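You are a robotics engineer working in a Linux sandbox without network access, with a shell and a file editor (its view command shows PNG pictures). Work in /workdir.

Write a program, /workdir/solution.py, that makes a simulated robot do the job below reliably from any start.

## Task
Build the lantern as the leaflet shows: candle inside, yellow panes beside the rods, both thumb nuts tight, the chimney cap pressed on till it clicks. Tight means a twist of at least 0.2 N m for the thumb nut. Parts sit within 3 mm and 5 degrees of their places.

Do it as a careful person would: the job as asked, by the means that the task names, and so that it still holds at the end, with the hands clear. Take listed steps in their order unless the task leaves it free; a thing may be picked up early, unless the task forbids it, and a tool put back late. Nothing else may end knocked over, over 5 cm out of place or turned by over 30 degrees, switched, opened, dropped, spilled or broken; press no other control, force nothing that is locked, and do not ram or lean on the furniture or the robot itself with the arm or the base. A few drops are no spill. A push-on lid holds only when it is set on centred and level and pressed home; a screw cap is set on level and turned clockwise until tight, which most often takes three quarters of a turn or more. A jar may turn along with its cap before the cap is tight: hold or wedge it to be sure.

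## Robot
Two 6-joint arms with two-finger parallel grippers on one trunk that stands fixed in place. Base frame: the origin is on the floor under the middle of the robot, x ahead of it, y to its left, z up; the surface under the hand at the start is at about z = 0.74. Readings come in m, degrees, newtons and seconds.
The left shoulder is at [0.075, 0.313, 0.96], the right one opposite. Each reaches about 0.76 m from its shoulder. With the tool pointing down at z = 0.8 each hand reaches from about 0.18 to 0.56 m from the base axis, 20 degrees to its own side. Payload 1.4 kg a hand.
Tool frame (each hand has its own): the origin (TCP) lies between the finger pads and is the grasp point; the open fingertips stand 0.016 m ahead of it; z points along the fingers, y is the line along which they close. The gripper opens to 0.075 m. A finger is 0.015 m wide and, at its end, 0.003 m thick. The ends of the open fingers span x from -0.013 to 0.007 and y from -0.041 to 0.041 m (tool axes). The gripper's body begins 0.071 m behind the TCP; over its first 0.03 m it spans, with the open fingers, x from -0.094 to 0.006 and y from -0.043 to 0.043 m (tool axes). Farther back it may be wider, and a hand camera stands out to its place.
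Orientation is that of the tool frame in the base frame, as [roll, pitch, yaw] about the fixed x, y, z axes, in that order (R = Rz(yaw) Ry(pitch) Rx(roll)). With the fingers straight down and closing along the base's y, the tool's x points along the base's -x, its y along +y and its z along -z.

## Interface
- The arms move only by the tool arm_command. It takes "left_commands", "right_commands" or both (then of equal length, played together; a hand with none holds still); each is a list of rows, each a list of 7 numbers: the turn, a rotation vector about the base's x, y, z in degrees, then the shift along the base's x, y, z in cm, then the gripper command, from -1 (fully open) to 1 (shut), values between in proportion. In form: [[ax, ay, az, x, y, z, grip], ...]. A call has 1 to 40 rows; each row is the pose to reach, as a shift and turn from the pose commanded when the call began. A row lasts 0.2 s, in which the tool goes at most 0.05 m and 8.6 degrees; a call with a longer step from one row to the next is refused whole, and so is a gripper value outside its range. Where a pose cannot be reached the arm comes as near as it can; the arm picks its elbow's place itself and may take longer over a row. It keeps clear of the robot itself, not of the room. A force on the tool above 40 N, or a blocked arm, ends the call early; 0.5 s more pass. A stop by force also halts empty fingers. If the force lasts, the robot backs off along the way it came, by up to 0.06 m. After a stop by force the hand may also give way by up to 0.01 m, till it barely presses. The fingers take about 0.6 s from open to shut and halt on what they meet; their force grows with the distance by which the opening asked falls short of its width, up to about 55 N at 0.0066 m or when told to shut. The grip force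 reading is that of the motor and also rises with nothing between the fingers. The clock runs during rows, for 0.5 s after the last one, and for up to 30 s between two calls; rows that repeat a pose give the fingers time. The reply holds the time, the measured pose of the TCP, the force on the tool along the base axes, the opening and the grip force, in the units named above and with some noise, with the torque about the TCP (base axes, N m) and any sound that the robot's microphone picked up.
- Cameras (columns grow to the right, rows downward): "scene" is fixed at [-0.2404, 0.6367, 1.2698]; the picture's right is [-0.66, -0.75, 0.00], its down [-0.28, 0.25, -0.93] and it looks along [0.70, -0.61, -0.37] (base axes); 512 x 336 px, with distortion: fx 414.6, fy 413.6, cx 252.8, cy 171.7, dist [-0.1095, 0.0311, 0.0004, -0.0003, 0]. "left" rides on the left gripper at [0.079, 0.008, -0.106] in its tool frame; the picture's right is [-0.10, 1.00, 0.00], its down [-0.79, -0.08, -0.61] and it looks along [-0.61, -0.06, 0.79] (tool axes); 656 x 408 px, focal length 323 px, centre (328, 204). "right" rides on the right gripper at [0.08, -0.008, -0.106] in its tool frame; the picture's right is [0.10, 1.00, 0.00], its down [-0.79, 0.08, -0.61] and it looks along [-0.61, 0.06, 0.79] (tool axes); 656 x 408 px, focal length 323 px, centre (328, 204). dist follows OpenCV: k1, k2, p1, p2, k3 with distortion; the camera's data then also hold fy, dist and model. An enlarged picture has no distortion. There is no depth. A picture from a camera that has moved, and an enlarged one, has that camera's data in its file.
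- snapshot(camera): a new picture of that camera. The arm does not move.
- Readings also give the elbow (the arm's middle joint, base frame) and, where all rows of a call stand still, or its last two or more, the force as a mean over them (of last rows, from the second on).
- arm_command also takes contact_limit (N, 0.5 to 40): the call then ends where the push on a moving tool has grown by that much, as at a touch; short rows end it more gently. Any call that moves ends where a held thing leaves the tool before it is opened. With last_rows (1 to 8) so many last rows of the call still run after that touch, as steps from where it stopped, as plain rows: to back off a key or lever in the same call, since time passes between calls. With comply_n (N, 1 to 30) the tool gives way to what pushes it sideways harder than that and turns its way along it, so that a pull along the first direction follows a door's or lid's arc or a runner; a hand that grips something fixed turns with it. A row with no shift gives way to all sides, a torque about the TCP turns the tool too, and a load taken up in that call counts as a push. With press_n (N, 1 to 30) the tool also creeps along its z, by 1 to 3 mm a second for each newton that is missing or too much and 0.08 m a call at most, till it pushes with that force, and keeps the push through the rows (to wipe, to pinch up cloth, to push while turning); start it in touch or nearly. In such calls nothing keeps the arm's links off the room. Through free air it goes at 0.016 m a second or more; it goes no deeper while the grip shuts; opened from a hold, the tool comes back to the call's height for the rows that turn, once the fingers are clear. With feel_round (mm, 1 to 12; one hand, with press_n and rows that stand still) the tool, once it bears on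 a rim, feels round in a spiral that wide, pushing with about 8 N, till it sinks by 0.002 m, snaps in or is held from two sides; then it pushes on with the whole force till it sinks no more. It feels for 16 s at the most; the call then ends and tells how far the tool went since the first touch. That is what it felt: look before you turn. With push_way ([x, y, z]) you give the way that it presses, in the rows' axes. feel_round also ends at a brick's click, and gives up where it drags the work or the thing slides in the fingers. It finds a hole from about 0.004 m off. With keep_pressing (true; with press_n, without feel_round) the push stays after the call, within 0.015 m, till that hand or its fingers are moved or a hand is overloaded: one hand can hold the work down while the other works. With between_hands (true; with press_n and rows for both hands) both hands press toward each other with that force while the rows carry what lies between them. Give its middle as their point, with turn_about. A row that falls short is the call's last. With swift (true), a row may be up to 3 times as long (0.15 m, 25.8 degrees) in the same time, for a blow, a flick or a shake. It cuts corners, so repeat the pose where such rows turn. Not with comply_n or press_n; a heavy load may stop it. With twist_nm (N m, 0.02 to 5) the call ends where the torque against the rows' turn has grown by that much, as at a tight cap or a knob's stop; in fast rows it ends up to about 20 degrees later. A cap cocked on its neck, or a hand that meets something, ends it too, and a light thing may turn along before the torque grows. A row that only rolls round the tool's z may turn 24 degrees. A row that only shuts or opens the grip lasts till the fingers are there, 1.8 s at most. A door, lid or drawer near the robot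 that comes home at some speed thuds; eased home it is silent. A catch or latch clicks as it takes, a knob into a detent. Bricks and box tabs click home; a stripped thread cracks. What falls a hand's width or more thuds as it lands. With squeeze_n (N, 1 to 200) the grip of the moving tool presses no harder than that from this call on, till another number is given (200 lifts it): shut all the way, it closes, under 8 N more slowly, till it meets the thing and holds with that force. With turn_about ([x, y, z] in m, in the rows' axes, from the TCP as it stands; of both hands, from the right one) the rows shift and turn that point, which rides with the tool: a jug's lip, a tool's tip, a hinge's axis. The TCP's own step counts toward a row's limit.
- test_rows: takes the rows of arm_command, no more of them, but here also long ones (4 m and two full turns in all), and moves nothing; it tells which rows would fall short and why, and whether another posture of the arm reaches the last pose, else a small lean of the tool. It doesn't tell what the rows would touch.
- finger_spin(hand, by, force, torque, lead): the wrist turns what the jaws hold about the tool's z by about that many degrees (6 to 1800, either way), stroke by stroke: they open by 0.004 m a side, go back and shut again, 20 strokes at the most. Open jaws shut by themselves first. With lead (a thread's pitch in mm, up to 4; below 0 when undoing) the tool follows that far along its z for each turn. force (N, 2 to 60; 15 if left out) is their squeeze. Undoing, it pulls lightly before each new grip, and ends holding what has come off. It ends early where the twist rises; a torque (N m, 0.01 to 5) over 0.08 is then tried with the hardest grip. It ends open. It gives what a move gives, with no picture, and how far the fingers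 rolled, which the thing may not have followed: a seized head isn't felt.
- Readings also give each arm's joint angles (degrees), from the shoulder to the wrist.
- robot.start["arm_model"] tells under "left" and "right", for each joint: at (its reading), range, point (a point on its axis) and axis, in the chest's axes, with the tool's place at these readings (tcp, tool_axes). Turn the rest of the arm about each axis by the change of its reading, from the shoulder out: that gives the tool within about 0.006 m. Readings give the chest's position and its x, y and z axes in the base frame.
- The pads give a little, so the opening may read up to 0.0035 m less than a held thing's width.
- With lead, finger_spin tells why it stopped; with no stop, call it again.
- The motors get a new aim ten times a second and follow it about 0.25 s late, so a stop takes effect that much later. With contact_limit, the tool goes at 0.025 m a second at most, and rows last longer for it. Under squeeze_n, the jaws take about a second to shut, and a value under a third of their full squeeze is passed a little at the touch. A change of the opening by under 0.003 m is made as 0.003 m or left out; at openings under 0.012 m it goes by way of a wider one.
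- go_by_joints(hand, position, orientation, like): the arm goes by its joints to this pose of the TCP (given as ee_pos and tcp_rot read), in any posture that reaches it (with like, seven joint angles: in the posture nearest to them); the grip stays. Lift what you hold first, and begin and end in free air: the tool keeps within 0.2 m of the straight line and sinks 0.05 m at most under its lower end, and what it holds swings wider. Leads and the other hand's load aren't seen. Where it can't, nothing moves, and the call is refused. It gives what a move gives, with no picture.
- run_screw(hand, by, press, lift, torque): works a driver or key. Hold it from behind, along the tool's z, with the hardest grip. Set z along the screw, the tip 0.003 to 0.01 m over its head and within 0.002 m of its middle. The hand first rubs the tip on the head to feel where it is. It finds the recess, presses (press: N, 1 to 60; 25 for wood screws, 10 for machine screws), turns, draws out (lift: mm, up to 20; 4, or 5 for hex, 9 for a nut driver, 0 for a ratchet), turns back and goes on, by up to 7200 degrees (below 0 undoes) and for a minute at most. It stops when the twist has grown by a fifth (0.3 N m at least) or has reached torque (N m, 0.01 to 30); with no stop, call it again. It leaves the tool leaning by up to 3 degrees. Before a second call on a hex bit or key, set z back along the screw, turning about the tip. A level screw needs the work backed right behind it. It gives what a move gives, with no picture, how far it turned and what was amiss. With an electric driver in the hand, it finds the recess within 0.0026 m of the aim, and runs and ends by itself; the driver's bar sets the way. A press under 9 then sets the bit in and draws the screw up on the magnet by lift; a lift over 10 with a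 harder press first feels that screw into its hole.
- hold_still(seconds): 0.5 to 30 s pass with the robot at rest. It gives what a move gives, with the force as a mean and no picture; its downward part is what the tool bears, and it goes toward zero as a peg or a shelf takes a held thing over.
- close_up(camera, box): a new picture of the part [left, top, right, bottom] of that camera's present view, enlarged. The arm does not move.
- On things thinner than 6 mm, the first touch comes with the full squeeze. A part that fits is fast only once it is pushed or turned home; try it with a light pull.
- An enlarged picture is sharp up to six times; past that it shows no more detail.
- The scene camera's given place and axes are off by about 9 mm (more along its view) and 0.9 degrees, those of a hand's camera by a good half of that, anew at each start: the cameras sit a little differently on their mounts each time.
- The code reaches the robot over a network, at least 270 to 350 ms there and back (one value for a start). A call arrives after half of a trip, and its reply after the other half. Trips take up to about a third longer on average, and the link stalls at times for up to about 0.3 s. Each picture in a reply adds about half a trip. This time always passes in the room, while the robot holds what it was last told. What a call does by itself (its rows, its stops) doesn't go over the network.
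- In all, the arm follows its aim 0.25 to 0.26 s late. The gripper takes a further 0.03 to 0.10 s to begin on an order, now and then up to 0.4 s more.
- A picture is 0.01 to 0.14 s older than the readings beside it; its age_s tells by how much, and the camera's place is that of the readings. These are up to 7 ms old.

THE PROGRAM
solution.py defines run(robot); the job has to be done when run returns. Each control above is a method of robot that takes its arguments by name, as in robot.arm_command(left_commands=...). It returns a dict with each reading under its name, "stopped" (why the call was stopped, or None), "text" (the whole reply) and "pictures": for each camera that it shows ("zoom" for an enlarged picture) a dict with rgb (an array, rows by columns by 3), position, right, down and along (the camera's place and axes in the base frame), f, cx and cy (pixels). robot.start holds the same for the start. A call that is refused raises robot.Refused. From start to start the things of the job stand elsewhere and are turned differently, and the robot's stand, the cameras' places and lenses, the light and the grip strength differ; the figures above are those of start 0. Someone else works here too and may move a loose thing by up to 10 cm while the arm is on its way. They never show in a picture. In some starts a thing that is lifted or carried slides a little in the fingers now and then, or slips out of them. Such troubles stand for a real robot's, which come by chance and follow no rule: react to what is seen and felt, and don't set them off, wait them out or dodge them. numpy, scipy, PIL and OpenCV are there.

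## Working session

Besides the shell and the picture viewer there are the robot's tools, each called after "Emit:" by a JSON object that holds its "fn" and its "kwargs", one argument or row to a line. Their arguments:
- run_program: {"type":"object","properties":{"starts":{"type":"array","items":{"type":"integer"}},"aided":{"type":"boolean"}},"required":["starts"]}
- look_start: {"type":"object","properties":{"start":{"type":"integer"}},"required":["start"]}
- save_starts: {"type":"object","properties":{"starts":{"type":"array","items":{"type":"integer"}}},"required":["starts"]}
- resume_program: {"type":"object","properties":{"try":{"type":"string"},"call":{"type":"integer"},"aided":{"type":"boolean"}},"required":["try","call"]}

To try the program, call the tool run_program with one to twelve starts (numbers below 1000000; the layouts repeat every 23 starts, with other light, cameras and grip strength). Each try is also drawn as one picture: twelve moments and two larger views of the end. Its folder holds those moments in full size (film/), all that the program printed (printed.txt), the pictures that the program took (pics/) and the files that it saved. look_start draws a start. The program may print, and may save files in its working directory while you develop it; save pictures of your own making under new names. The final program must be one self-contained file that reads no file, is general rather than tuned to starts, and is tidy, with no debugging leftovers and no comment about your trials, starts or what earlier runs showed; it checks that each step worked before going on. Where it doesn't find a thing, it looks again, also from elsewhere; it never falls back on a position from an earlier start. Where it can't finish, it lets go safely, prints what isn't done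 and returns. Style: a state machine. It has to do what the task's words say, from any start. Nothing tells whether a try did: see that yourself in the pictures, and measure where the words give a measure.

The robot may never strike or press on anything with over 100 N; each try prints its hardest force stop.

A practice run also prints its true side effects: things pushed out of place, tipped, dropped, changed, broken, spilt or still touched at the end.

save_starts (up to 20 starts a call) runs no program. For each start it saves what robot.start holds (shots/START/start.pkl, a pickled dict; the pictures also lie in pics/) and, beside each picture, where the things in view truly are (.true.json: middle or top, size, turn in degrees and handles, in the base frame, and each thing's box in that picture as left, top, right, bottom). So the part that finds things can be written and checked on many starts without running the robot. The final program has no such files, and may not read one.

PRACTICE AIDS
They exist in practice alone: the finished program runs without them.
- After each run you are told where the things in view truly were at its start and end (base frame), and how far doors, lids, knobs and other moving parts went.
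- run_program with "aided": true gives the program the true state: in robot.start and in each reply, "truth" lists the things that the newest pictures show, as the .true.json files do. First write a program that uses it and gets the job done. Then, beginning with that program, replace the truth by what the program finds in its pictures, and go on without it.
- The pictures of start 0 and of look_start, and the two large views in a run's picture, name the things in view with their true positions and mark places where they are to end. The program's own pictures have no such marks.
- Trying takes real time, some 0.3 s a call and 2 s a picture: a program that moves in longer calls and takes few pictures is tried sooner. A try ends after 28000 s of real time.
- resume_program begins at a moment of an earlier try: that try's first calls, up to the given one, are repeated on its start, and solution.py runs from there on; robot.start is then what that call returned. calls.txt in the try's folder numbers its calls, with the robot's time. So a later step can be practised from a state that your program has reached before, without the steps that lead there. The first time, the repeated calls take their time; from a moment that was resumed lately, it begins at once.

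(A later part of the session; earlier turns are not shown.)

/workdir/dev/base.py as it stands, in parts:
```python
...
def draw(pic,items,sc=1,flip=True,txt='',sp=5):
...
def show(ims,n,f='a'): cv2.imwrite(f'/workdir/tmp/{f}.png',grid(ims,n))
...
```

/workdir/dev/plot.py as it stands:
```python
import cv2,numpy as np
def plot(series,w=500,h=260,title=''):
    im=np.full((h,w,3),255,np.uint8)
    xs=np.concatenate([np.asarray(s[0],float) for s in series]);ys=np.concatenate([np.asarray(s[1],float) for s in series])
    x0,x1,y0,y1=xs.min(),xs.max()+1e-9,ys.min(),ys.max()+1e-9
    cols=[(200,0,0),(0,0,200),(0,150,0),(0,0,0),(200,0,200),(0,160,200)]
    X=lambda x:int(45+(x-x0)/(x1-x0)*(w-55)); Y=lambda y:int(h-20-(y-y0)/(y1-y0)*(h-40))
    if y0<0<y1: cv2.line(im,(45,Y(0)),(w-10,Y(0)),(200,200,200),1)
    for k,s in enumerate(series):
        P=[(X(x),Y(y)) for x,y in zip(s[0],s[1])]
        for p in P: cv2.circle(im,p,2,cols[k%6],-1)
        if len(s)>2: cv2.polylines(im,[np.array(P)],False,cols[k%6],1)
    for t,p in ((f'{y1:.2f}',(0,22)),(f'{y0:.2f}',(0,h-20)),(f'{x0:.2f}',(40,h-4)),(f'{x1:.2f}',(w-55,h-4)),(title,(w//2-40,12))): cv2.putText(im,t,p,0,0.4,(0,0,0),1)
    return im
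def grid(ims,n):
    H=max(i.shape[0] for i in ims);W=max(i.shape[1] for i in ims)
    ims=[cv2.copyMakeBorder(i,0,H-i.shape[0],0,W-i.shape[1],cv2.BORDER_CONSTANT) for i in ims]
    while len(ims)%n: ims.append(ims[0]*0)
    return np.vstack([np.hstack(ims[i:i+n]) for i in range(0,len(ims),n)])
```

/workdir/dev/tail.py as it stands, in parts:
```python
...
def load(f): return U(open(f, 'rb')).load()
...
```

```bash
cd /workdir; grep -a "^#\(65[0-9]\|66[0-4]\) " runs/050_start265/replies.txt | cut -c1-620; echo; grep -a "heard" runs/050_start265/replies.txt | sed 's/\(#[0-9]* [a-z_]*\).*heard/\1 heard/' | cut -c1-120; grep -a "^#\(704\|747\|895\) " runs/050_start265/replies.txt | cut -c1-720
```

```text
#650 arm_command {'left_commands': 20} t: 1462.4 | left_ee_pos: [0.2983, 0.2973, 1.0409] | left_tcp_rot: [-178.9, 21.6, 179.4] | left_force: [1.9, -0.2, 2.2] | left_moment: [-0.02, 0.05, -0.06] | left_opening: 0.0438 | left_gripper_force: 0.1 | left_joint angles: [-0.2, -15.9, 0.0, 104.3, 70.0, 88.6, -0.8] | right_ee_pos: [0.2949, -0.0267, 0.9429] | right_tcp_rot: [177.1, 7.7, -125.1] | right_force: [1.3, 1.6, 2.3] | right_moment: [-0.02, 0.03, 0.0] | right_opening: 0.033 | right_gripper_force: 27.0 | right_joint angles: [48.4, 22.6, 0.0, 85.0, 65.0, 86.2, -6.5]
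#651 arm_command {'right_commands': 2} t: 1463.6 | left_ee_pos: [0.2983, 0.2972, 1.0409] | left_tcp_rot: [-178.9, 21.6, 179.4] | left_force: [2.0, -0.9, 0.6] | left_moment: [-0.01, 0.06, -0.02] | left_opening: 0.0438 | left_gripper_force: 0.1 | left_joint angles: [-0.2, -15.9, 0.0, 104.3, 70.0, 88.5, -0.8] | right_ee_pos: [0.2955, -0.0269, 0.9429] | right_tcp_rot: [177.1, 7.7, -125.2] | right_force: [-0.2, 0.7, 0.0] | right_moment: [0.0, 0.02, -0.05] | right_opening: 0.033 | right_gripper_force: 26.9 | right_joint angles: [48.3, 22.6, 0.0, 85.0, 65.0, 86.2, -6.5]
#652 arm_command {'right_commands': 1} t: 1465.1 | left_ee_pos: [0.2983, 0.2972, 1.0409] | left_tcp_rot: [-178.9, 21.6, 179.4] | left_force: [0.8, -0.1, 1.6] | left_moment: [-0.04, 0.03, -0.06] | left_opening: 0.0438 | left_gripper_force: 0.1 | left_joint angles: [-0.2, -15.9, 0.0, 104.3, 70.0, 88.5, -0.8] | right_ee_pos: [0.2956, -0.0269, 0.943] | right_tcp_rot: [177.1, 7.7, -125.2] | right_force: [-0.2, -0.9, 0.1] | right_moment: [0.02, 0.01, -0.01] | right_opening: 0.0459 | right_gripper_force: 0.0 | right_joint angles: [48.3, 22.6, 0.0, 85.0, 65.1, 86.2, -6.5]
#653 arm_command {'right_commands': 6} t: 1467.2 | left_ee_pos: [0.2982, 0.2973, 1.0408] | left_tcp_rot: [-178.9, 21.6, 179.4] | left_force: [2.0, -0.1, 1.0] | left_moment: [0.02, 0.05, -0.02] | left_opening: 0.0438 | left_gripper_force: 0.0 | left_joint angles: [-0.2, -15.9, 0.0, 104.3, 70.0, 88.5, -0.8] | right_ee_pos: [0.29, -0.0333, 0.9885] | right_tcp_rot: [177.0, 7.8, -125.2] | right_force: [-1.5, -0.4, -0.3] | right_moment: [0.06, -0.02, 0.02] | right_opening: 0.0459 | right_gripper_force: 0.0 | right_joint angles: [48.2, 20.8, 0.0, 77.1, 74.7, 86.1, -6.6]
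#654 arm_command {'right_commands': 40, 'squeeze_n': 200} t: 1476.0 | left_ee_pos: [0.2981, 0.2974, 1.0407] | left_tcp_rot: [-178.9, 21.6, 179.4] | left_force: [0.8, -0.5, 0.7] | left_moment: [-0.02, 0.05, -0.02] | left_opening: 0.0438 | left_gripper_force: 0.2 | left_joint angles: [-0.3, -15.9, 0.0, 104.4, 70.0, 88.5, -0.8] | right_ee_pos: [0.2969, -0.0268, 0.9627] | right_tcp_rot: [177.4, 3.5, -47.3] | right_force: [2.2, 2.9, 1.2] | right_moment: [-0.02, 0.0, -0.05] | right_opening: 0.0258 | right_gripper_force: 0.1 | right_joint angles: [54.1, 23.3, 0.0, 79.9, 78.7, 86.1, -78.7]
#655 arm_command {'right_commands': 16, 'squeeze_n': 200} t: 1480.0 | left_ee_pos: [0.2981, 0.2974, 1.0407] | left_tcp_rot: [-178.9, 21.6, 179.4] | left_force: [1.1, -0.6, 0.3] | left_moment: [0.0, 0.01, -0.04] | left_opening: 0.0438 | left_gripper_force: 0.0 | left_joint angles: [-0.3, -15.9, 0.0, 104.4, 70.0, 88.5, -0.8] | right_ee_pos: [0.2967, -0.0245, 0.9591] | right_tcp_rot: [176.9, 2.7, -35.1] | right_force: [-0.9, -0.4, -0.5] | right_moment: [0.05, 0.0, 0.06] | right_opening: 0.0258 | right_gripper_force: 0.0 | right_joint angles: [55.0, 22.8, 0.0, 81.5, 78.8, 87.3, -90.0]
#656 arm_command {'right_commands': 3} t: 1481.4 | left_ee_pos: [0.2981, 0.2974, 1.0406] | left_tcp_rot: [-178.9, 21.6, 179.4] | left_force: [1.4, -0.8, 1.0] | left_mean force: [1.15, -0.45, 0.96] | left_moment: [-0.02, 0.02, -0.04] | left_opening: 0.0438 | left_gripper_force: 0.0 | left_joint angles: [-0.3, -15.9, 0.0, 104.4, 70.0, 88.5, -0.8] | right_ee_pos: [0.2964, -0.025, 0.9585] | right_tcp_rot: [177.1, 2.9, -35.3] | right_force: [1.1, 2.6, 2.7] | right_mean force: [2.34, 4.04, 3.2] | right_moment: [-0.03, -0.04, -0.01] | right_opening: 0.0261 | right_gripper_force: 0.6 | right_joint angles: [54.9, 22.5, 0.
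#657 arm_command {'right_commands': 3} t: 1482.8 | left_ee_pos: [0.2981, 0.2974, 1.0406] | left_tcp_rot: [-178.9, 21.6, 179.4] | left_force: [2.1, -0.3, 1.3] | left_mean force: [1.11, -0.29, 0.89] | left_moment: [0.01, 0.05, -0.04] | left_opening: 0.0438 | left_gripper_force: 0.0 | left_joint angles: [-0.3, -15.9, 0.0, 104.4, 70.0, 88.5, -0.8] | right_ee_pos: [0.296, -0.0249, 0.9577] | right_tcp_rot: [177.2, 2.9, -35.1] | right_force: [-0.1, -0.3, 4.4] | right_mean force: [0.08, -0.12, 4.88] | right_moment: [0.0, -0.05, 0.03] | right_opening: 0.0261 | right_gripper_force: 1.8 | right_joint angles: [55.0, 22.4, 0.
#658 arm_command {'right_commands': 3} t: 1484.3 | left_ee_pos: [0.2981, 0.2974, 1.0406] | left_tcp_rot: [-178.9, 21.6, 179.4] | left_force: [2.0, 0.1, 0.5] | left_mean force: [0.72, -0.05, 1.02] | left_moment: [-0.04, 0.03, -0.04] | left_opening: 0.0438 | left_gripper_force: 0.0 | left_joint angles: [-0.3, -15.9, 0.0, 104.4, 70.0, 88.5, -0.8] | right_ee_pos: [0.2958, -0.0247, 0.9573] | right_tcp_rot: [177.1, 3.0, -35.2] | right_force: [-1.9, -1.7, 6.0] | right_mean force: [-2.49, -2.91, 5.24] | right_moment: [0.04, -0.06, 0.02] | right_opening: 0.0261 | right_gripper_force: 2.2 | right_joint angles: [55.0, 22.4,
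#659 arm_command {'right_commands': 3} t: 1485.8 | left_ee_pos: [0.2981, 0.2975, 1.0406] | left_tcp_rot: [-178.9, 21.6, 179.4] | left_force: [0.1, 0.1, 1.2] | left_mean force: [0.79, -0.79, 1.02] | left_moment: [0.01, 0.0, -0.06] | left_opening: 0.0438 | left_gripper_force: 0.1 | left_joint angles: [-0.3, -15.9, 0.0, 104.4, 70.0, 88.6, -0.8] | right_ee_pos: [0.2952, -0.0244, 0.9565] | right_tcp_rot: [177.2, 2.9, -35.2] | right_force: [0.2, 0.7, 10.7] | right_mean force: [-0.25, -0.69, 9.77] | right_moment: [0.06, -0.04, 0.02] | right_opening: 0.0264 | right_gripper_force: 2.8 | right_joint angles: [55.1, 22.4, 0.
#660 arm_command {'right_commands': 3} t: 1487.2 | left_ee_pos: [0.298, 0.2975, 1.0406] | left_tcp_rot: [-178.9, 21.6, 179.4] | left_force: [1.5, -0.6, 0.4] | left_mean force: [1.0, -0.36, 0.68] | left_moment: [-0.01, 0.02, -0.04] | left_opening: 0.0438 | left_gripper_force: 0.1 | left_joint angles: [-0.3, -15.9, 0.0, 104.4, 70.0, 88.6, -0.8] | right_ee_pos: [0.2954, -0.0247, 0.956] | right_tcp_rot: [177.1, 2.9, -35.2] | right_force: [-0.7, -1.6, 12.5] | right_mean force: [-0.43, -0.99, 13.28] | right_moment: [0.05, -0.13, 0.01] | right_opening: 0.0267 | right_gripper_force: 3.8 | right_joint angles: [55.1, 22.4,
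#661 arm_command {'right_commands': 3} t: 1488.9 | left_ee_pos: [0.298, 0.2971, 1.0405] | left_tcp_rot: [-178.8, 21.5, 179.4] | left_force: [0.4, -1.0, 0.6] | left_mean force: [0.96, -0.46, 0.95] | left_moment: [-0.01, 0.0, 0.0] | left_opening: 0.0438 | left_gripper_force: 0.0 | left_joint angles: [-0.2, -15.9, 0.0, 104.4, 70.0, 88.5, -0.8] | right_ee_pos: [0.2975, -0.0265, 0.9592] | right_tcp_rot: [178.0, 2.0, -35.0] | right_force: [-1.0, -1.8, 0.1] | right_mean force: [0.28, 1.94, 19.06] | right_moment: [-0.04, -0.09, 0.0] | right_opening: 0.0255 | right_gripper_force: 0.0 | right_joint angles: [55.0, 21.4, 0.0
#662 arm_command {'right_commands': 2} t: 1490.1 | left_ee_pos: [0.298, 0.2972, 1.0405] | left_tcp_rot: [-178.8, 21.5, 179.4] | left_force: [0.8, -0.7, -1.1] | left_mean force: [0.32, 0.24, -0.17] | left_moment: [-0.01, -0.01, -0.03] | left_opening: 0.0438 | left_gripper_force: 0.1 | left_joint angles: [-0.2, -15.9, 0.0, 104.4, 70.0, 88.5, -0.8] | right_ee_pos: [0.2974, -0.0264, 0.959] | right_tcp_rot: [178.0, 2.1, -35.0] | right_force: [-1.3, -1.9, -0.3] | right_mean force: [-0.89, -1.17, 0.2] | right_moment: [-0.04, -0.03, 0.03] | right_opening: 0.0255 | right_gripper_force: 0.0 | right_joint angles: [55.0, 21.
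#663 arm_command {'right_commands': 1} t: 1491.1 | left_ee_pos: [0.298, 0.2971, 1.0405] | left_tcp_rot: [-178.8, 21.5, 179.4] | left_force: [-0.4, -0.5, 0.7] | left_moment: [-0.01, 0.05, 0.01] | left_opening: 0.0438 | left_gripper_force: 0.1 | left_joint angles: [-0.2, -15.9, 0.0, 104.4, 70.0, 88.5, -0.8] | right_ee_pos: [0.2971, -0.0259, 0.9565] | right_tcp_rot: [177.6, 2.6, -35.1] | right_force: [3.4, 5.3, 2.2] | right_moment: [-0.08, -0.01, -0.07] | right_opening: 0.0456 | right_gripper_force: 0.1 | right_joint angles: [54.9, 21.9, 0.0, 83.4, 77.1, 87.4, -90.1] | stops so far: 1, the hardest at 40 N
#664 arm_command {'right_commands': 6} t: 1493.1 | left_ee_pos: [0.298, 0.2972, 1.0405] | left_tcp_rot: [-178.8, 21.5, 179.4] | left_force: [-0.7, -0.8, -0.5] | left_moment: [-0.01, -0.02, 0.02] | left_opening: 0.0438 | left_gripper_force: 0.0 | left_joint angles: [-0.2, -15.9, 0.0, 104.4, 70.0, 88.5, -0.8] | right_ee_pos: [0.298, -0.0225, 0.9997] | right_tcp_rot: [178.4, 2.6, -34.9] | right_force: [-0.1, -0.6, -0.3] | right_moment: [0.03, 0.01, 0.02] | right_opening: 0.0456 | right_gripper_force: 0.1 | right_joint angles: [55.1, 22.5, 0.0, 72.6, 86.5, 87.4, -90.1] | stops so far: 1, the hardest at 40 N

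#661 arm_command heard: snap | stops so far: 1, the hardest at 40 N | stopped in row 3 (right hand): the force on the to
#895 arm_command heard: pop | stops so far: 7, the hardest at 44 N
#704 arm_command {'left_commands': 3} t: 1594.5 | left_ee_pos: [0.2884, -0.0217, 0.9664] | left_tcp_rot: [-177.2, -3.0, -127.3] | left_force: [-0.9, 0.8, 3.0] | left_mean force: [0.99, -1.58, 39.45] | left_moment: [-0.06, 0.01, 0.01] | left_opening: 0.0249 | left_gripper_force: 0.8 | left_joint angles: [47.3, 21.8, 0.0, 82.2, 72.7, 87.5, 100.1] | right_ee_pos: [0.2977, -0.2954, 1.0318] | right_tcp_rot: [177.8, 17.7, -177.9] | right_force: [0.0, 1.0, 0.0] | right_mean force: [-0.95, 0.07, -1.53] | right_moment: [0.04, 0.02, -0.01] | right_opening: 0.0456 | right_gripper_force: 0.1 | right_joint angles: [-0.5, -12.8, 0.0, 103.6, 71.7, 87.1, -2.5] | stops so far: 2, the hardest at 40 N | stopped in row 3 (left han
#747 arm_command {'left_commands': 3} t: 1691.6 | left_ee_pos: [0.2885, -0.022, 0.9666] | left_tcp_rot: [-176.2, -2.0, -142.2] | left_force: [-0.3, 0.1, 1.8] | left_moment: [-0.07, 0.04, -0.01] | left_opening: 0.0246 | left_gripper_force: 0.4 | left_joint angles: [47.3, 24.1, 0.0, 78.8, 73.4, 87.7, 85.2] | right_ee_pos: [0.2968, -0.2945, 1.0316] | right_tcp_rot: [177.7, 17.6, -177.7] | right_force: [0.0, 0.2, -0.4] | right_moment: [-0.01, -0.01, 0.01] | right_opening: 0.0456 | right_gripper_force: 0.1 | right_joint angles: [-0.4, -13.0, 0.0, 103.8, 71.7, 86.9, -2.6] | stops so far: 3, the hardest at 42 N | stopped in row 2 (left hand): the force on the tool passed its limit at 42 N (the readings are from after 
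#895 arm_command {'left_commands': 15} t: 2017.0 | left_ee_pos: [0.3375, 0.2996, 1.0323] | left_tcp_rot: [172.1, 20.4, 176.2] | left_force: [6.8, 0.1, 5.1] | left_moment: [-0.04, 0.12, -0.08] | left_opening: 0.0333 | left_gripper_force: 26.3 | left_joint angles: [4.9, -7.0, 0.0, 99.5, 67.3, 98.3, 1.0] | right_ee_pos: [0.2951, -0.2909, 1.0328] | right_tcp_rot: [177.3, 17.4, -177.2] | right_force: [-1.4, -0.3, 0.1] | right_moment: [0.04, -0.01, 0.01] | right_opening: 0.0456 | right_gripper_force: 0.1 | right_joint angles: [0.2, -13.1, 0.0, 103.6, 72.2, 86.6, -2.4] | heard: pop | stops so far: 7, the hardest at 44 N
```

```bash
cd /workdir; for r in 050_start272 046_start226 046_start227; do grep -a -A12 "===== press" runs/$r/trace.txt | cut -c1-150 | grep -av anchor; done; grep -a "^#\(59[6-9]\|60[0-3]\) " runs/050_start272/replies.txt | python3 -c "
import sys,re
for l in sys.stdin: print(l[:70], re.findall(r'right_(?:ee_pos|opening|gripper_force|force|tcp_rot): [^|]*',l), l.split('right_joint')[1][60:200])"; cat runs/0[345]*/replies.txt | grep -ao "heard: [^|]*" | sort | uniq -c
```

```text
593 t1322/1852/85 ===== press 
600 t1347 press 3 [ 0.9848 -1.3457 -2.6196]  [1.4, 0.8, 1.8] 26.3
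601 t1348 press 6 [ 0.8808 -1.2395 -3.6864]  [0.3, 0.5, 5.8] 26.3
602 t1350 press 9 [ 1.8647 -3.0528 -1.5922]  snap [2.0, 3.1, 5.0] 20
605 t1355/1894/85 ===== find 
605 t1355/1894/85 ===== review 
613 t1376 observe roof share 0.90 n 651 [[284.  -12.5 870.1] yaw 92.7 lean 0.2] [ 0.2   0.24 -0.19  0.13 -0.15  0.05]  
613 t1376/1925/97 ===== find 
617 t1389 seen_at cap share 0.97 n 248 [[284.6 -13.3 924.6] yaw -87.8 lean 0.2] [-0.45  1.15  0.57 -0.07  0.24 -0.01] 0.9279
585 t1340/2026/90 ===== press 
592 t1370 press 3 [ 1.204  -1.1018 -2.638 ]  [1.9, 1.8, 2.2] 26
593 t1371 press 6 [ 1.4135 -1.1034 -3.6345]  [2.7, 2.7, 7.3] 26.2
594 t1374 press 9 [ 0.6812 -1.8079 -1.942 ]  snap [-2.1, -2.6, 6.9] 16.3
597 t1379/2101/90 ===== find 
597 t1379/2101/90 ===== review 
604 t1397 observe roof share 0.94 n 1105 [[284.4 -12.8 870.2] yaw 93.5 lean 0.2] [-0.11 -0.08 -0.12  0.2   0.07 -0.1 ]  
604 t1397/2124/97 ===== find 
609 t1410 seen_at cap share 0.94 n 251 [[284.7 -13.5 924.5] yaw -86.9 lean 0.3] [-0.35  1.17  0.47  0.14  0.25 -0.01] 0.9312
595 t1351/2060/105 ===== press 
602 t1376 press 3 [ 0.8709 -0.7588 -2.7929]  [-0.8, 0.5, 1.0] 26.2
603 t1378 press 6 [ 0.1119 -0.0842 -4.3317]  snap [0.0, 0.2, 4.0] 26
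606 t1382/2111/105 ===== find 
606 t1382/2111/105 ===== review 
614 t1405 observe roof share 0.93 n 612 [[281.5 -14.8 870.2] yaw -95.5 lean 0.1] [-0.07 -0.18 -0.09 -0.04  0.09  0.02]  
614 t1405/2137/111 ===== find 
618 t1413 seen_at cap share 0.95 n 251 [[281.9 -15.5 924.2] yaw 84.3 lean 0.4] [ 0.33  0.45  0.23 -0.2  -0.34  0.01] 0.937
618 t1413/2144/112 ===== choose 
#596 arm_command {'right_commands': 1} t: 1330.6 | left_ee_pos: [0.296 ['right_ee_pos: [0.2911, -0.0183, 0.9449] ', 'right_tcp_rot: [178.7, 8.3, -134.1] ', 'right_force: [-0.5, 1.0, -0.3] ', 'right_opening: 0.0459 ', 'right_gripper_force: 0.0 '] 
#597 arm_command {'right_commands': 6} t: 1332.6 | left_ee_pos: [0.296 ['right_ee_pos: [0.2868, -0.0258, 0.9901] ', 'right_tcp_rot: [178.7, 8.4, -134.2] ', 'right_force: [-4.7, -4.7, -3.9] ', 'right_opening: 0.0459 ', 'right_gripper_force: 0.0 '] 
#598 arm_command {'right_commands': 40, 'squeeze_n': 200} t: 1341.5 |  ['right_ee_pos: [0.2925, -0.0154, 0.9673] ', 'right_tcp_rot: [-179.3, 0.1, 148.1] ', 'right_force: [0.1, -0.6, 0.4] ', 'right_opening: 0.0259 ', 'right_gripper_force: 0.1 '] 
#599 arm_command {'right_commands': 16, 'squeeze_n': 200} t: 1345.5 |  ['right_ee_pos: [0.2924, -0.0161, 0.9642] ', 'right_tcp_rot: [-178.1, -0.8, 136.1] ', 'right_force: [0.6, -1.0, -0.2] ', 'right_opening: 0.0259 ', 'right_gripper_force: 0.0 '] 
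#600 arm_command {'right_commands': 3} t: 1346.9 | left_ee_pos: [0.296 ['right_ee_pos: [0.2936, -0.0173, 0.9612] ', 'right_tcp_rot: [-177.8, -0.4, 136.1] ', 'right_force: [1.4, 0.8, 1.8] ', 'right_opening: 0.0263 ', 'right_gripper_force: 0.7 '] 
#601 arm_command {'right_commands': 3} t: 1348.3 | left_ee_pos: [0.296 ['right_ee_pos: [0.2935, -0.0172, 0.9601] ', 'right_tcp_rot: [-178.0, -0.2, 136.1] ', 'right_force: [0.3, 0.5, 5.8] ', 'right_opening: 0.0263 ', 'right_gripper_force: 1.4 '] 
#602 arm_command {'right_commands': 3} t: 1350.5 | left_ee_pos: [0.296 ['right_ee_pos: [0.2945, -0.019, 0.9621] ', 'right_tcp_rot: [-178.4, 0.0, 135.9] ', 'right_force: [2.0, 3.1, 5.0] ', 'right_opening: 0.02 ', 'right_gripper_force: 7.1 '] snap

#603 arm_command {'right_commands': 2} t: 1351.7 | left_ee_pos: [0.296 ['right_ee_pos: [0.293, -0.0184, 0.9618] ', 'right_tcp_rot: [-178.3, -0.4, 136.0] ', 'right_force: [-0.1, -1.4, -1.2] ', 'right_opening: 0.0263 ', 'right_gripper_force: 0.1 '] 
      1 heard: pop 
     30 heard: snap
      2 heard: snap 
      1 heard: thud
      1 heard: thud 
```

```bash
cd /workdir; awk '$1>=236 && $1<=470' runs/050_start274/trace.txt | grep -av "anchor" | cut -c1-210 | awk 'NR<=22 || /found|identify/' | head -60; ls runs/050_start274/dbg | sed -n '60,100p' | tr '\n' ' '
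```

```text
240 t501 observe post share 0.94 n 569 [[238.7  37.4 746.3] yaw -93.1 lean 0.1] [ 0.2  -0.32  0.25 -0.09 -0.09  0.32]  
240 t501/621/35 ===== choose 
240 t501/622/35 ===== fetch red pane
242 t509 refresh rack share 0.89 n 489 [[441.2 217.3 739.8] yaw -6.2 lean 0.5] [-0.43 -1.41 -0.03 -0.37 -0.16 -0.06]
243 t514 at grasp [ 0.03 -0.06 -1.65 -0.07  0.    0.07]
245 t517 shut 0.0027 [ 0.38  0.18 -1.99 -0.07  0.01  0.06]
246 t519/639/35 ===== insert 
248 t525 TROUBLE insert stopped in row 5 (left hand): the held thing left the tool; the commanded pose is now the measured one
248 t525/648/36 ===== recover 
251 t529/652/36 ===== find 
255 t540 seen_at red pane share 0.35 n 367 [[470.1 249.4 748.7] yaw 83.4 lean 0.1] [-4.98 -2.27 -0.74 -0.18 -0.31 -0.41] 0.5066
257 t544 candidates ['red pane'] [(0.18, [525.0, 189.0, 802.0]), (0.04, [452.0, 181.0, 802.0]), (0.03, [533.0, 158.0, 802.0])]
261 t553 identify red pane share 0.46 n 312 [[524.4 205.2 750.6] yaw 91.8 lean 1.7]  [(0.49, 'red pane', 2), (0.38, 'red pane', 1)]
265 t560 identify red pane share 0.43 n 422 [[431.6 198.4 753. ] yaw 29.6 lean 0.3]  [(0.46, 'red pane', 0), (np.float64(0.35), 'red pane', 1)]
267 t563 candidates ['red pane'] [(0.39, [533.0, 264.0, 792.0]), (0.22, [546.0, 229.0, 792.0]), (0.18, [514.0, 223.0, 802.0]), (0.18, [537.0, 205.0, 792.0]), (0.14, [552.0, 288.0, 792.0])]
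271 t578 identify red pane share 0.57 n 150 [[520.5 248.4 752.7] yaw 88.1 lean 0.8]  [(0.6, 'red pane', 1), (np.float64(0.27), 'red pane', 1)]
275 t590 identify red pane share 0.49 n 316 [[526.8 236.3 733.6] yaw 88.3 lean 2.4]  [(0.52, 'red pane', 2), (0.42, 'red pane', 2)]
277 t594 candidates ['red pane'] []
279 t598 candidates ['red pane'] []
281 t602 candidates ['red pane'] [(0.39, [551.0, 177.0, 792.0]), (0.22, [526.0, 190.0, 802.0]), (0.17, [543.0, 231.0, 792.0])]
285 t613 identify red pane share 0.42 n 294 [[541.4 188.  729.5] yaw 90.3 lean 1.7]  [(0.45, 'red pane', 2), (0.3, 'red pane', 2)]
289 t621 identify red pane share 0.64 n 325 [[528.4 192.6 748.4] yaw 91.4 lean 0.6]  [(0.67, 'red pane', 1), (0.53, 'red pane', 1)]
293 t631 identify red pane share 0.42 n 384 [[515.  205.6 756. ] yaw 90.6 lean 0.7]  [(0.45, 'red pane', 1), (0.23, 'red pane', 3)]
299 t644 identify red pane share 0.40 n 270 [[535.  198.6 746.9] yaw 89.9 lean 0.3]  [(0.43, 'red pane', 0), (0.27, 'red pane', 3)]
303 t652 identify red pane share 0.30 n 480 [[582.9 194.4 739.4] yaw 104.0 lean 2.5]  [(0.33, 'red pane', 3), (0.26, 'red pane', 2)]
309 t666 identify red pane share 0.32 n 489 [[586.2 149.6 742.4] yaw 105.2 lean 0.7]  [(0.35, 'red pane', 1), (0.3, 'red pane', 6)]
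313 t672 identify red pane share 0.39 n 338 [[470.6 195.6 735.9] yaw 103.0 lean 1.2]  [(0.42, 'red pane', 1), (0.37, 'red pane', 1)]
319 t684 identify red pane share 0.46 n 338 [[524.7 208.8 747.5] yaw 89.8 lean 0.9]  [(0.49, 'red pane', 1), (0.4, 'red pane', 0)]
323 t692 identify red pane share 0.53 n 293 [[529.5 188.1 748.4] yaw 91.0 lean 0.8]  [(0.56, 'red pane', 1), (0.41, 'red pane', 1)]
333 t716 identify red pane share 0.47 n 250 [[536.2 226.  728.9] yaw 90.1 lean 0.3]  [(0.5, 'red pane', 0), (0.4, 'red pane', 1)]
340 t734 identify red pane share 0.38 n 333 [[517.2 285.2 734.9] yaw 88.5 lean 0.8]  [(np.float64(0.26), 'red pane', 1), (np.float64(0.07), 'red pane', 1)]
344 t745 identify red pane share 0.47 n 242 [[532.7 232.5 732.7] yaw 88.2 lean 0.8]  [(0.5, 'red pane', 1), (0.31, 'red pane', 1)]
354 t766 identify red pane share 0.57 n 415 [[533.5 197.5 755.7] yaw 90.7 lean 3.8]  [(0.6, 'red pane', 4), (0.58, 'red pane', 3), (0.47, 'red pane', 3), (0.45, 'red pane', 1)]
358 t774 identify red pane share 0.32 n 331 [[535.1 174.  730.6] yaw 88.1 lean 2.2]  [(0.35, 'red pane', 2), (0.29, 'red pane', 1)]
364 t785 identify red pane share 0.58 n 423 [[532.6 195.7 755.4] yaw 91.5 lean 3.2]  [(0.61, 'red pane', 3), (0.47, 'red pane', 3)]
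368 t796 identify red pane share 0.51 n 351 [[527.5 205.6 756.2] yaw 90.5 lean 1.9]  [(0.54, 'red pane', 2), (0.41, 'red pane', 4)]
372 t806 identify red pane share 0.30 n 436 [[560.7 150.8 742.1] yaw -1.4 lean 1.0]  [(0.33, 'red pane', 1), (0.26, 'red pane', 3)]
378 t820 identify red pane share 0.23 n 490 [[541.7 135.  735.2] yaw 163.0 lean 0.8]  [(0.26, 'red pane', 1), (np.float64(0.2), 'red pane', 0)]
382 t826 identify red pane share 0.36 n 337 [[467.2 198.5 737.2] yaw 102.7 lean 1.0]  [(0.39, 'red pane', 1), (0.37, 'red pane', 2)]
388 t838 identify red pane share 0.41 n 391 [[540.8 157.8 744.6] yaw 104.3 lean 2.4]  [(0.44, 'red pane', 2), (0.41, 'red pane', 1)]
392 t850 identify red pane share 0.36 n 409 [[581.2 179.1 742.5] yaw 102.2 lean 0.5]  [(0.39, 'red pane', 0), (0.35, 'red pane', 1)]
402 t874 identify red pane share 0.52 n 255 [[536.  219.5 725.6] yaw 88.4 lean 0.5]  [(0.55, 'red pane', 0), (0.41, 'red pane', 1)]
409 t893 identify red pane share 0.43 n 343 [[512.  246.8 755.7] yaw 74.3 lean 1.0]  [(0.46, 'red pane', 1), (0.45, 'red pane', 1)]
413 t905 identify red pane share 0.52 n 315 [[524.6 238.4 734.3] yaw 87.3 lean 2.7]  [(0.55, 'red pane', 3), (0.37, 'red pane', 1)]
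423 t928 identify red pane share 0.40 n 355 [[540.7 199.7 743.9] yaw 88.7 lean 1.5]  [(0.43, 'red pane', 1), (0.42, 'red pane', 2)]
427 t935 identify red pane share 0.37 n 318 [[531.6 172.9 737.5] yaw 90.9 lean 2.2]  [(0.4, 'red pane', 2), (0.3, 'red pane', 1)]
433 t945 identify red pane share 0.44 n 302 [[531.4 205.2 752. ] yaw 90.2 lean 2.6]  [(0.47, 'red pane', 3), (0.4, 'red pane', 1)]
437 t954 identify red pane share 0.29 n 410 [[512.4 146.7 740.3] yaw -2.1 lean 0.6]  [(0.32, 'red pane', 1), (0.29, 'red pane', 3)]
443 t970 identify red pane share 0.83 n 310 [[525.6 191.9 747.8] yaw 89.5 lean 0.7]  [(0.86, 'red pane', 1), (0.51, 'red pane', 1)]
443 t970 found red pane [[525.6 191.9 747.8] yaw 89.5 lean 0.7]
162_refresh_rack.pkl 169_anchor.pkl 170_anchor.pkl 170_observe_post.pkl 175_anchor.pkl 176_anchor.pkl 176_observe_post.pkl 181_anchor.pkl 182_anchor.pkl 182_observe_post.pkl 184_refresh_rack.pkl 195_refresh_rack.pkl 197_refresh_rack.pkl 204_anchor.pkl 205_anchor.pkl 205_observe_post.pkl 210_anchor.pkl 211_anchor.pkl 211_observe_post.pkl 216_anchor.pkl 217_anchor.pkl 217_observe_post.pkl 226_anchor.pkl 227_anchor.pkl 227_observe_post.pkl 233_anchor.pkl 234_anchor.pkl 234_observe_post.pkl 239_anchor.pkl 240_anchor.pkl 240_observe_post.pkl 242_refresh_rack.pkl 255_seen_at_red_pane.pkl 261_identify_red_pane.pkl 265_identify_red_pane.pkl 271_identify_red_pane.pkl 275_identify_red_pane.pkl 285_identify_red_pane.pkl 289_identify_red_pane.pkl 293_identify_red_pane.pkl 299_identify_red_pane.pkl 
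```

```bash
cd /workdir; cat > dev/vp.py <<'E'
"""vp.py ncols scale RUN/NNN ... : whole pictures of saved fits (plain), upright"""
from base import *
ims=[]
for a in sys.argv[3:]:
    r,n=a.split('/')
    f=glob.glob(f'/workdir/runs/{r}/dbg/{n}*.pkl')[0]
    d=load(f); ps=d[1] if isinstance(d[0],str) else d[0]
    for p in ps: ims.append(draw(p,[],float(sys.argv[2]),txt=a[4:]))
show(ims,int(sys.argv[1]))
E
python3 dev/vp.py 2 0.8 050_start274/255 050_start274/443 050_start274/289; awk '$1>=443' runs/050_start274/trace.txt | grep -av "anchor" | cut -c1-180 | head -24;  grep -a "landed" runs/04*/trace.txt | cut -c1-260
```

```text
443 t970 identify red pane share 0.83 n 310 [[525.6 191.9 747.8] yaw 89.5 lean 0.7]  [(0.86, 'red pane', 1), (0.51, 'red pane', 1)]
443 t970 found red pane [[525.6 191.9 747.8] yaw 89.5 lean 0.7]
443 t970/1075/75 ===== choose 
443 t970/1075/75 ===== draw_rack 
445 t977 refresh rack share 0.91 n 552 [[442.  218.3 739.6] yaw -6.1 lean 0.2] [ 0.69  1.08 -0.15  0.34 -0.44  0.13]
446 t982 at grasp [ 0.33 -0.38 -1.13  0.1  -0.11  0.16]
448 t984 shut 0.0318 [-0.04 -0.02 -1.03  0.1  -0.11  0.16]
449 t986 slide [[421.2 220.  740. ] yaw -6.2 lean 0.0] 4.507 [ 5.54  2.62  0.32 -0.14  0.84  1.08] [0.0318]
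450 t988 slide [[421.2 220.  740. ] yaw -6.2 lean 0.0] 4.172 [-3.8  -0.65  0.6   0.31 -0.47 -0.04] [0.0318]
454 t992 refresh rack share 0.91 n 564 [[425.1 218.8 739.7] yaw -6.6 lean 0.3] [ 0.28 -0.12 -0.26  0.02 -0.3  -0.33]
454 t992/1100/76 ===== find 
454 t992/1100/76 ===== choose 
454 t992/1100/76 ===== draw_rack 
456 t996 refresh rack share 0.92 n 557 [[425.4 219.6 739.5] yaw -6.4 lean 0.4] [ 0.22  0.82 -0.24  0.02 -0.05  0.14]
457 t1001 at grasp [0.34 0.69 0.16 0.14 0.28 0.04]
459 t1004 shut 0.0318 [0.76 0.86 1.32 0.23 0.18 0.04]
460 t1005 slide [[405.1 220.  740. ] yaw -6.6 lean 0.0] 4.937 [ 0.77  0.79  0.49 -0.2   0.23  0.67] [0.0318]
464 t1010 refresh rack share 0.91 n 544 [[407.3 220.  739.8] yaw -7.3 lean 0.3] [ 2.87 -0.52 -0.16  0.04 -0.33 -0.77]
464 t1010/1120/76 ===== find 
464 t1010/1120/76 ===== choose 
464 t1010/1120/77 ===== regrip red pane
464 t1010 TROUBLE regrip no way to take the red pane
464 t1010/1120/77 ===== recover 
464 t1010/1120/77 ===== find 
runs/041_start202/trace.txt:234 t541 landed 4 [('red', [0.438, 0.215, 0.818], -87.0, 31, [0.767, 0.868]), ('yel', [0.41, 0.273, 0.802], -82.0, 4, [0.75, 0.855])] [[441.9 243.3 740.3] yaw 8.6 lean 0.6]
runs/041_start202/trace.txt:251 t577 landed 4 [('red', [0.522, 0.212, 0.775], -84.0, 90, [0.77, 0.779]), ('red', [0.438, 0.215, 0.818], -88.0, 31, [0.767, 0.868]), ('yel', [0.41, 0.273, 0.802], -82.0, 4, [0.75, 0.855])] [[441.8 243.3 740.2] yaw 8.5 lean 0.6]
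runs/041_start202/trace.txt:268 t613 landed 5 [('red', [0.522, 0.212, 0.775], -84.0, 90, [0.77, 0.779]), ('red', [0.439, 0.215, 0.818], -87.0, 31, [0.767, 0.868]), ('yel', [0.41, 0.273, 0.802], -82.0, 4, [0.75, 0.855]), ('yel', [0.338, 0.17, 0.764], -81.0, 116
runs/041_start203/trace.txt:243 t580 landed 0 [('red', [0.462, 0.272, 0.802], -81.0, 4, [0.75, 0.855])] [[441.4 229.6 739.4] yaw 8.8 lean 0.8]
runs/041_start203/trace.txt:260 t616 landed 5 [('red', [0.428, 0.167, 0.775], -91.0, 90, [0.774, 0.777]), ('red', [0.462, 0.272, 0.802], -81.0, 4, [0.75, 0.855]), ('yel', [0.37, 0.262, 0.802], -81.0, 4, [0.75, 0.855])] [[441.6 229.5 739.2] yaw 8.5 lean 0.7]
runs/041_start203/trace.txt:277 t657 landed 5 [('red', [0.428, 0.167, 0.775], -91.0, 90, [0.774, 0.777]), ('red', [0.462, 0.272, 0.802], -81.0, 4, [0.75, 0.855]), ('yel', [0.33, 0.313, 0.759], -10.0, 90, [0.74, 0.779])] [[440.6 230.8 739.7] yaw 8.6 lean 0.7]
runs/041_start203/trace.txt:294 t691 landed 1 [('red', [0.428, 0.167, 0.775], -91.0, 90, [0.774, 0.777]), ('red', [0.462, 0.272, 0.802], -81.0, 4, [0.75, 0.855]), ('yel', [0.329, 0.313, 0.759], -10.0, 90, [0.74, 0.778])] [[441.  229.7 739.3] yaw 8.6 lean 0.7]
runs/041_start204/trace.txt:214 t510 landed 5 [('red', [0.489, 0.378, 0.802], -80.0, 4, [0.75, 0.855]), ('red', [0.452, 0.314, 0.798], -80.0, 62, [0.769, 0.826]), ('yel', [0.393, 0.362, 0.802], -80.0, 4, [0.75, 0.855])] [[440.3 325.5 739.1] yaw 9.5 lean 0.4]
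runs/041_start204/trace.txt:232 t552 landed 2 [('red', [0.477, 0.38, 0.774], -90.0, 91, [0.769, 0.778]), ('red', [0.458, 0.307, 0.774], -87.0, 90, [0.77, 0.778]), ('yel', [0.393, 0.362, 0.802], -80.0, 4, [0.75, 0.855])] [[440.3 326.7 738.7] yaw 9.4 lean 0.3]
runs/041_start204/trace.txt:265 t652 landed 1 [('red', [0.477, 0.38, 0.774], -90.0, 91, [0.769, 0.778]), ('red', [0.457, 0.307, 0.774], -87.0, 90, [0.77, 0.778]), ('yel', [0.392, 0.362, 0.802], -80.0, 4, [0.75, 0.855]), ('yel', [0.347, 0.352, 0.802], -80.0, 4,
runs/041_start206/trace.txt:225 t548 landed 3 [('red', [0.516, 0.347, 0.802], -91.0, 4, [0.75, 0.855]), ('red', [0.473, 0.27, 0.775], -123.0, 88, [0.77, 0.78])] [[443.8 313.5 739.5] yaw 0.3 lean 0.3]
runs/041_start206/trace.txt:243 t586 landed 4 [('red', [0.513, 0.33, 0.818], -90.0, 30, [0.749, 0.887]), ('red', [0.473, 0.269, 0.775], -123.0, 88, [0.77, 0.78])] [[444.4 313.8 739. ] yaw 0.2 lean 0.5]
runs/041_start206/trace.txt:260 t629 landed 3 [('red', [0.513, 0.33, 0.818], -90.0, 30, [0.749, 0.887]), ('red', [0.473, 0.269, 0.775], -123.0, 88, [0.77, 0.78]), ('yel', [0.314, 0.35, 0.747], -91.0, 97, [0.74, 0.755])] [[444.6 312.8 740.2] yaw -0.2 lean 1.0]
runs/041_start206/trace.txt:277 t678 landed 4 [('red', [0.513, 0.33, 0.818], -89.0, 30, [0.749, 0.887]), ('red', [0.473, 0.269, 0.775], -123.0, 88, [0.77, 0.78]), ('yel', [0.346, 0.123, 0.754], -2.0, 76, [0.74, 0.769]), ('yel', [0.314, 0.35, 0.747], -91.0, 97,
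```

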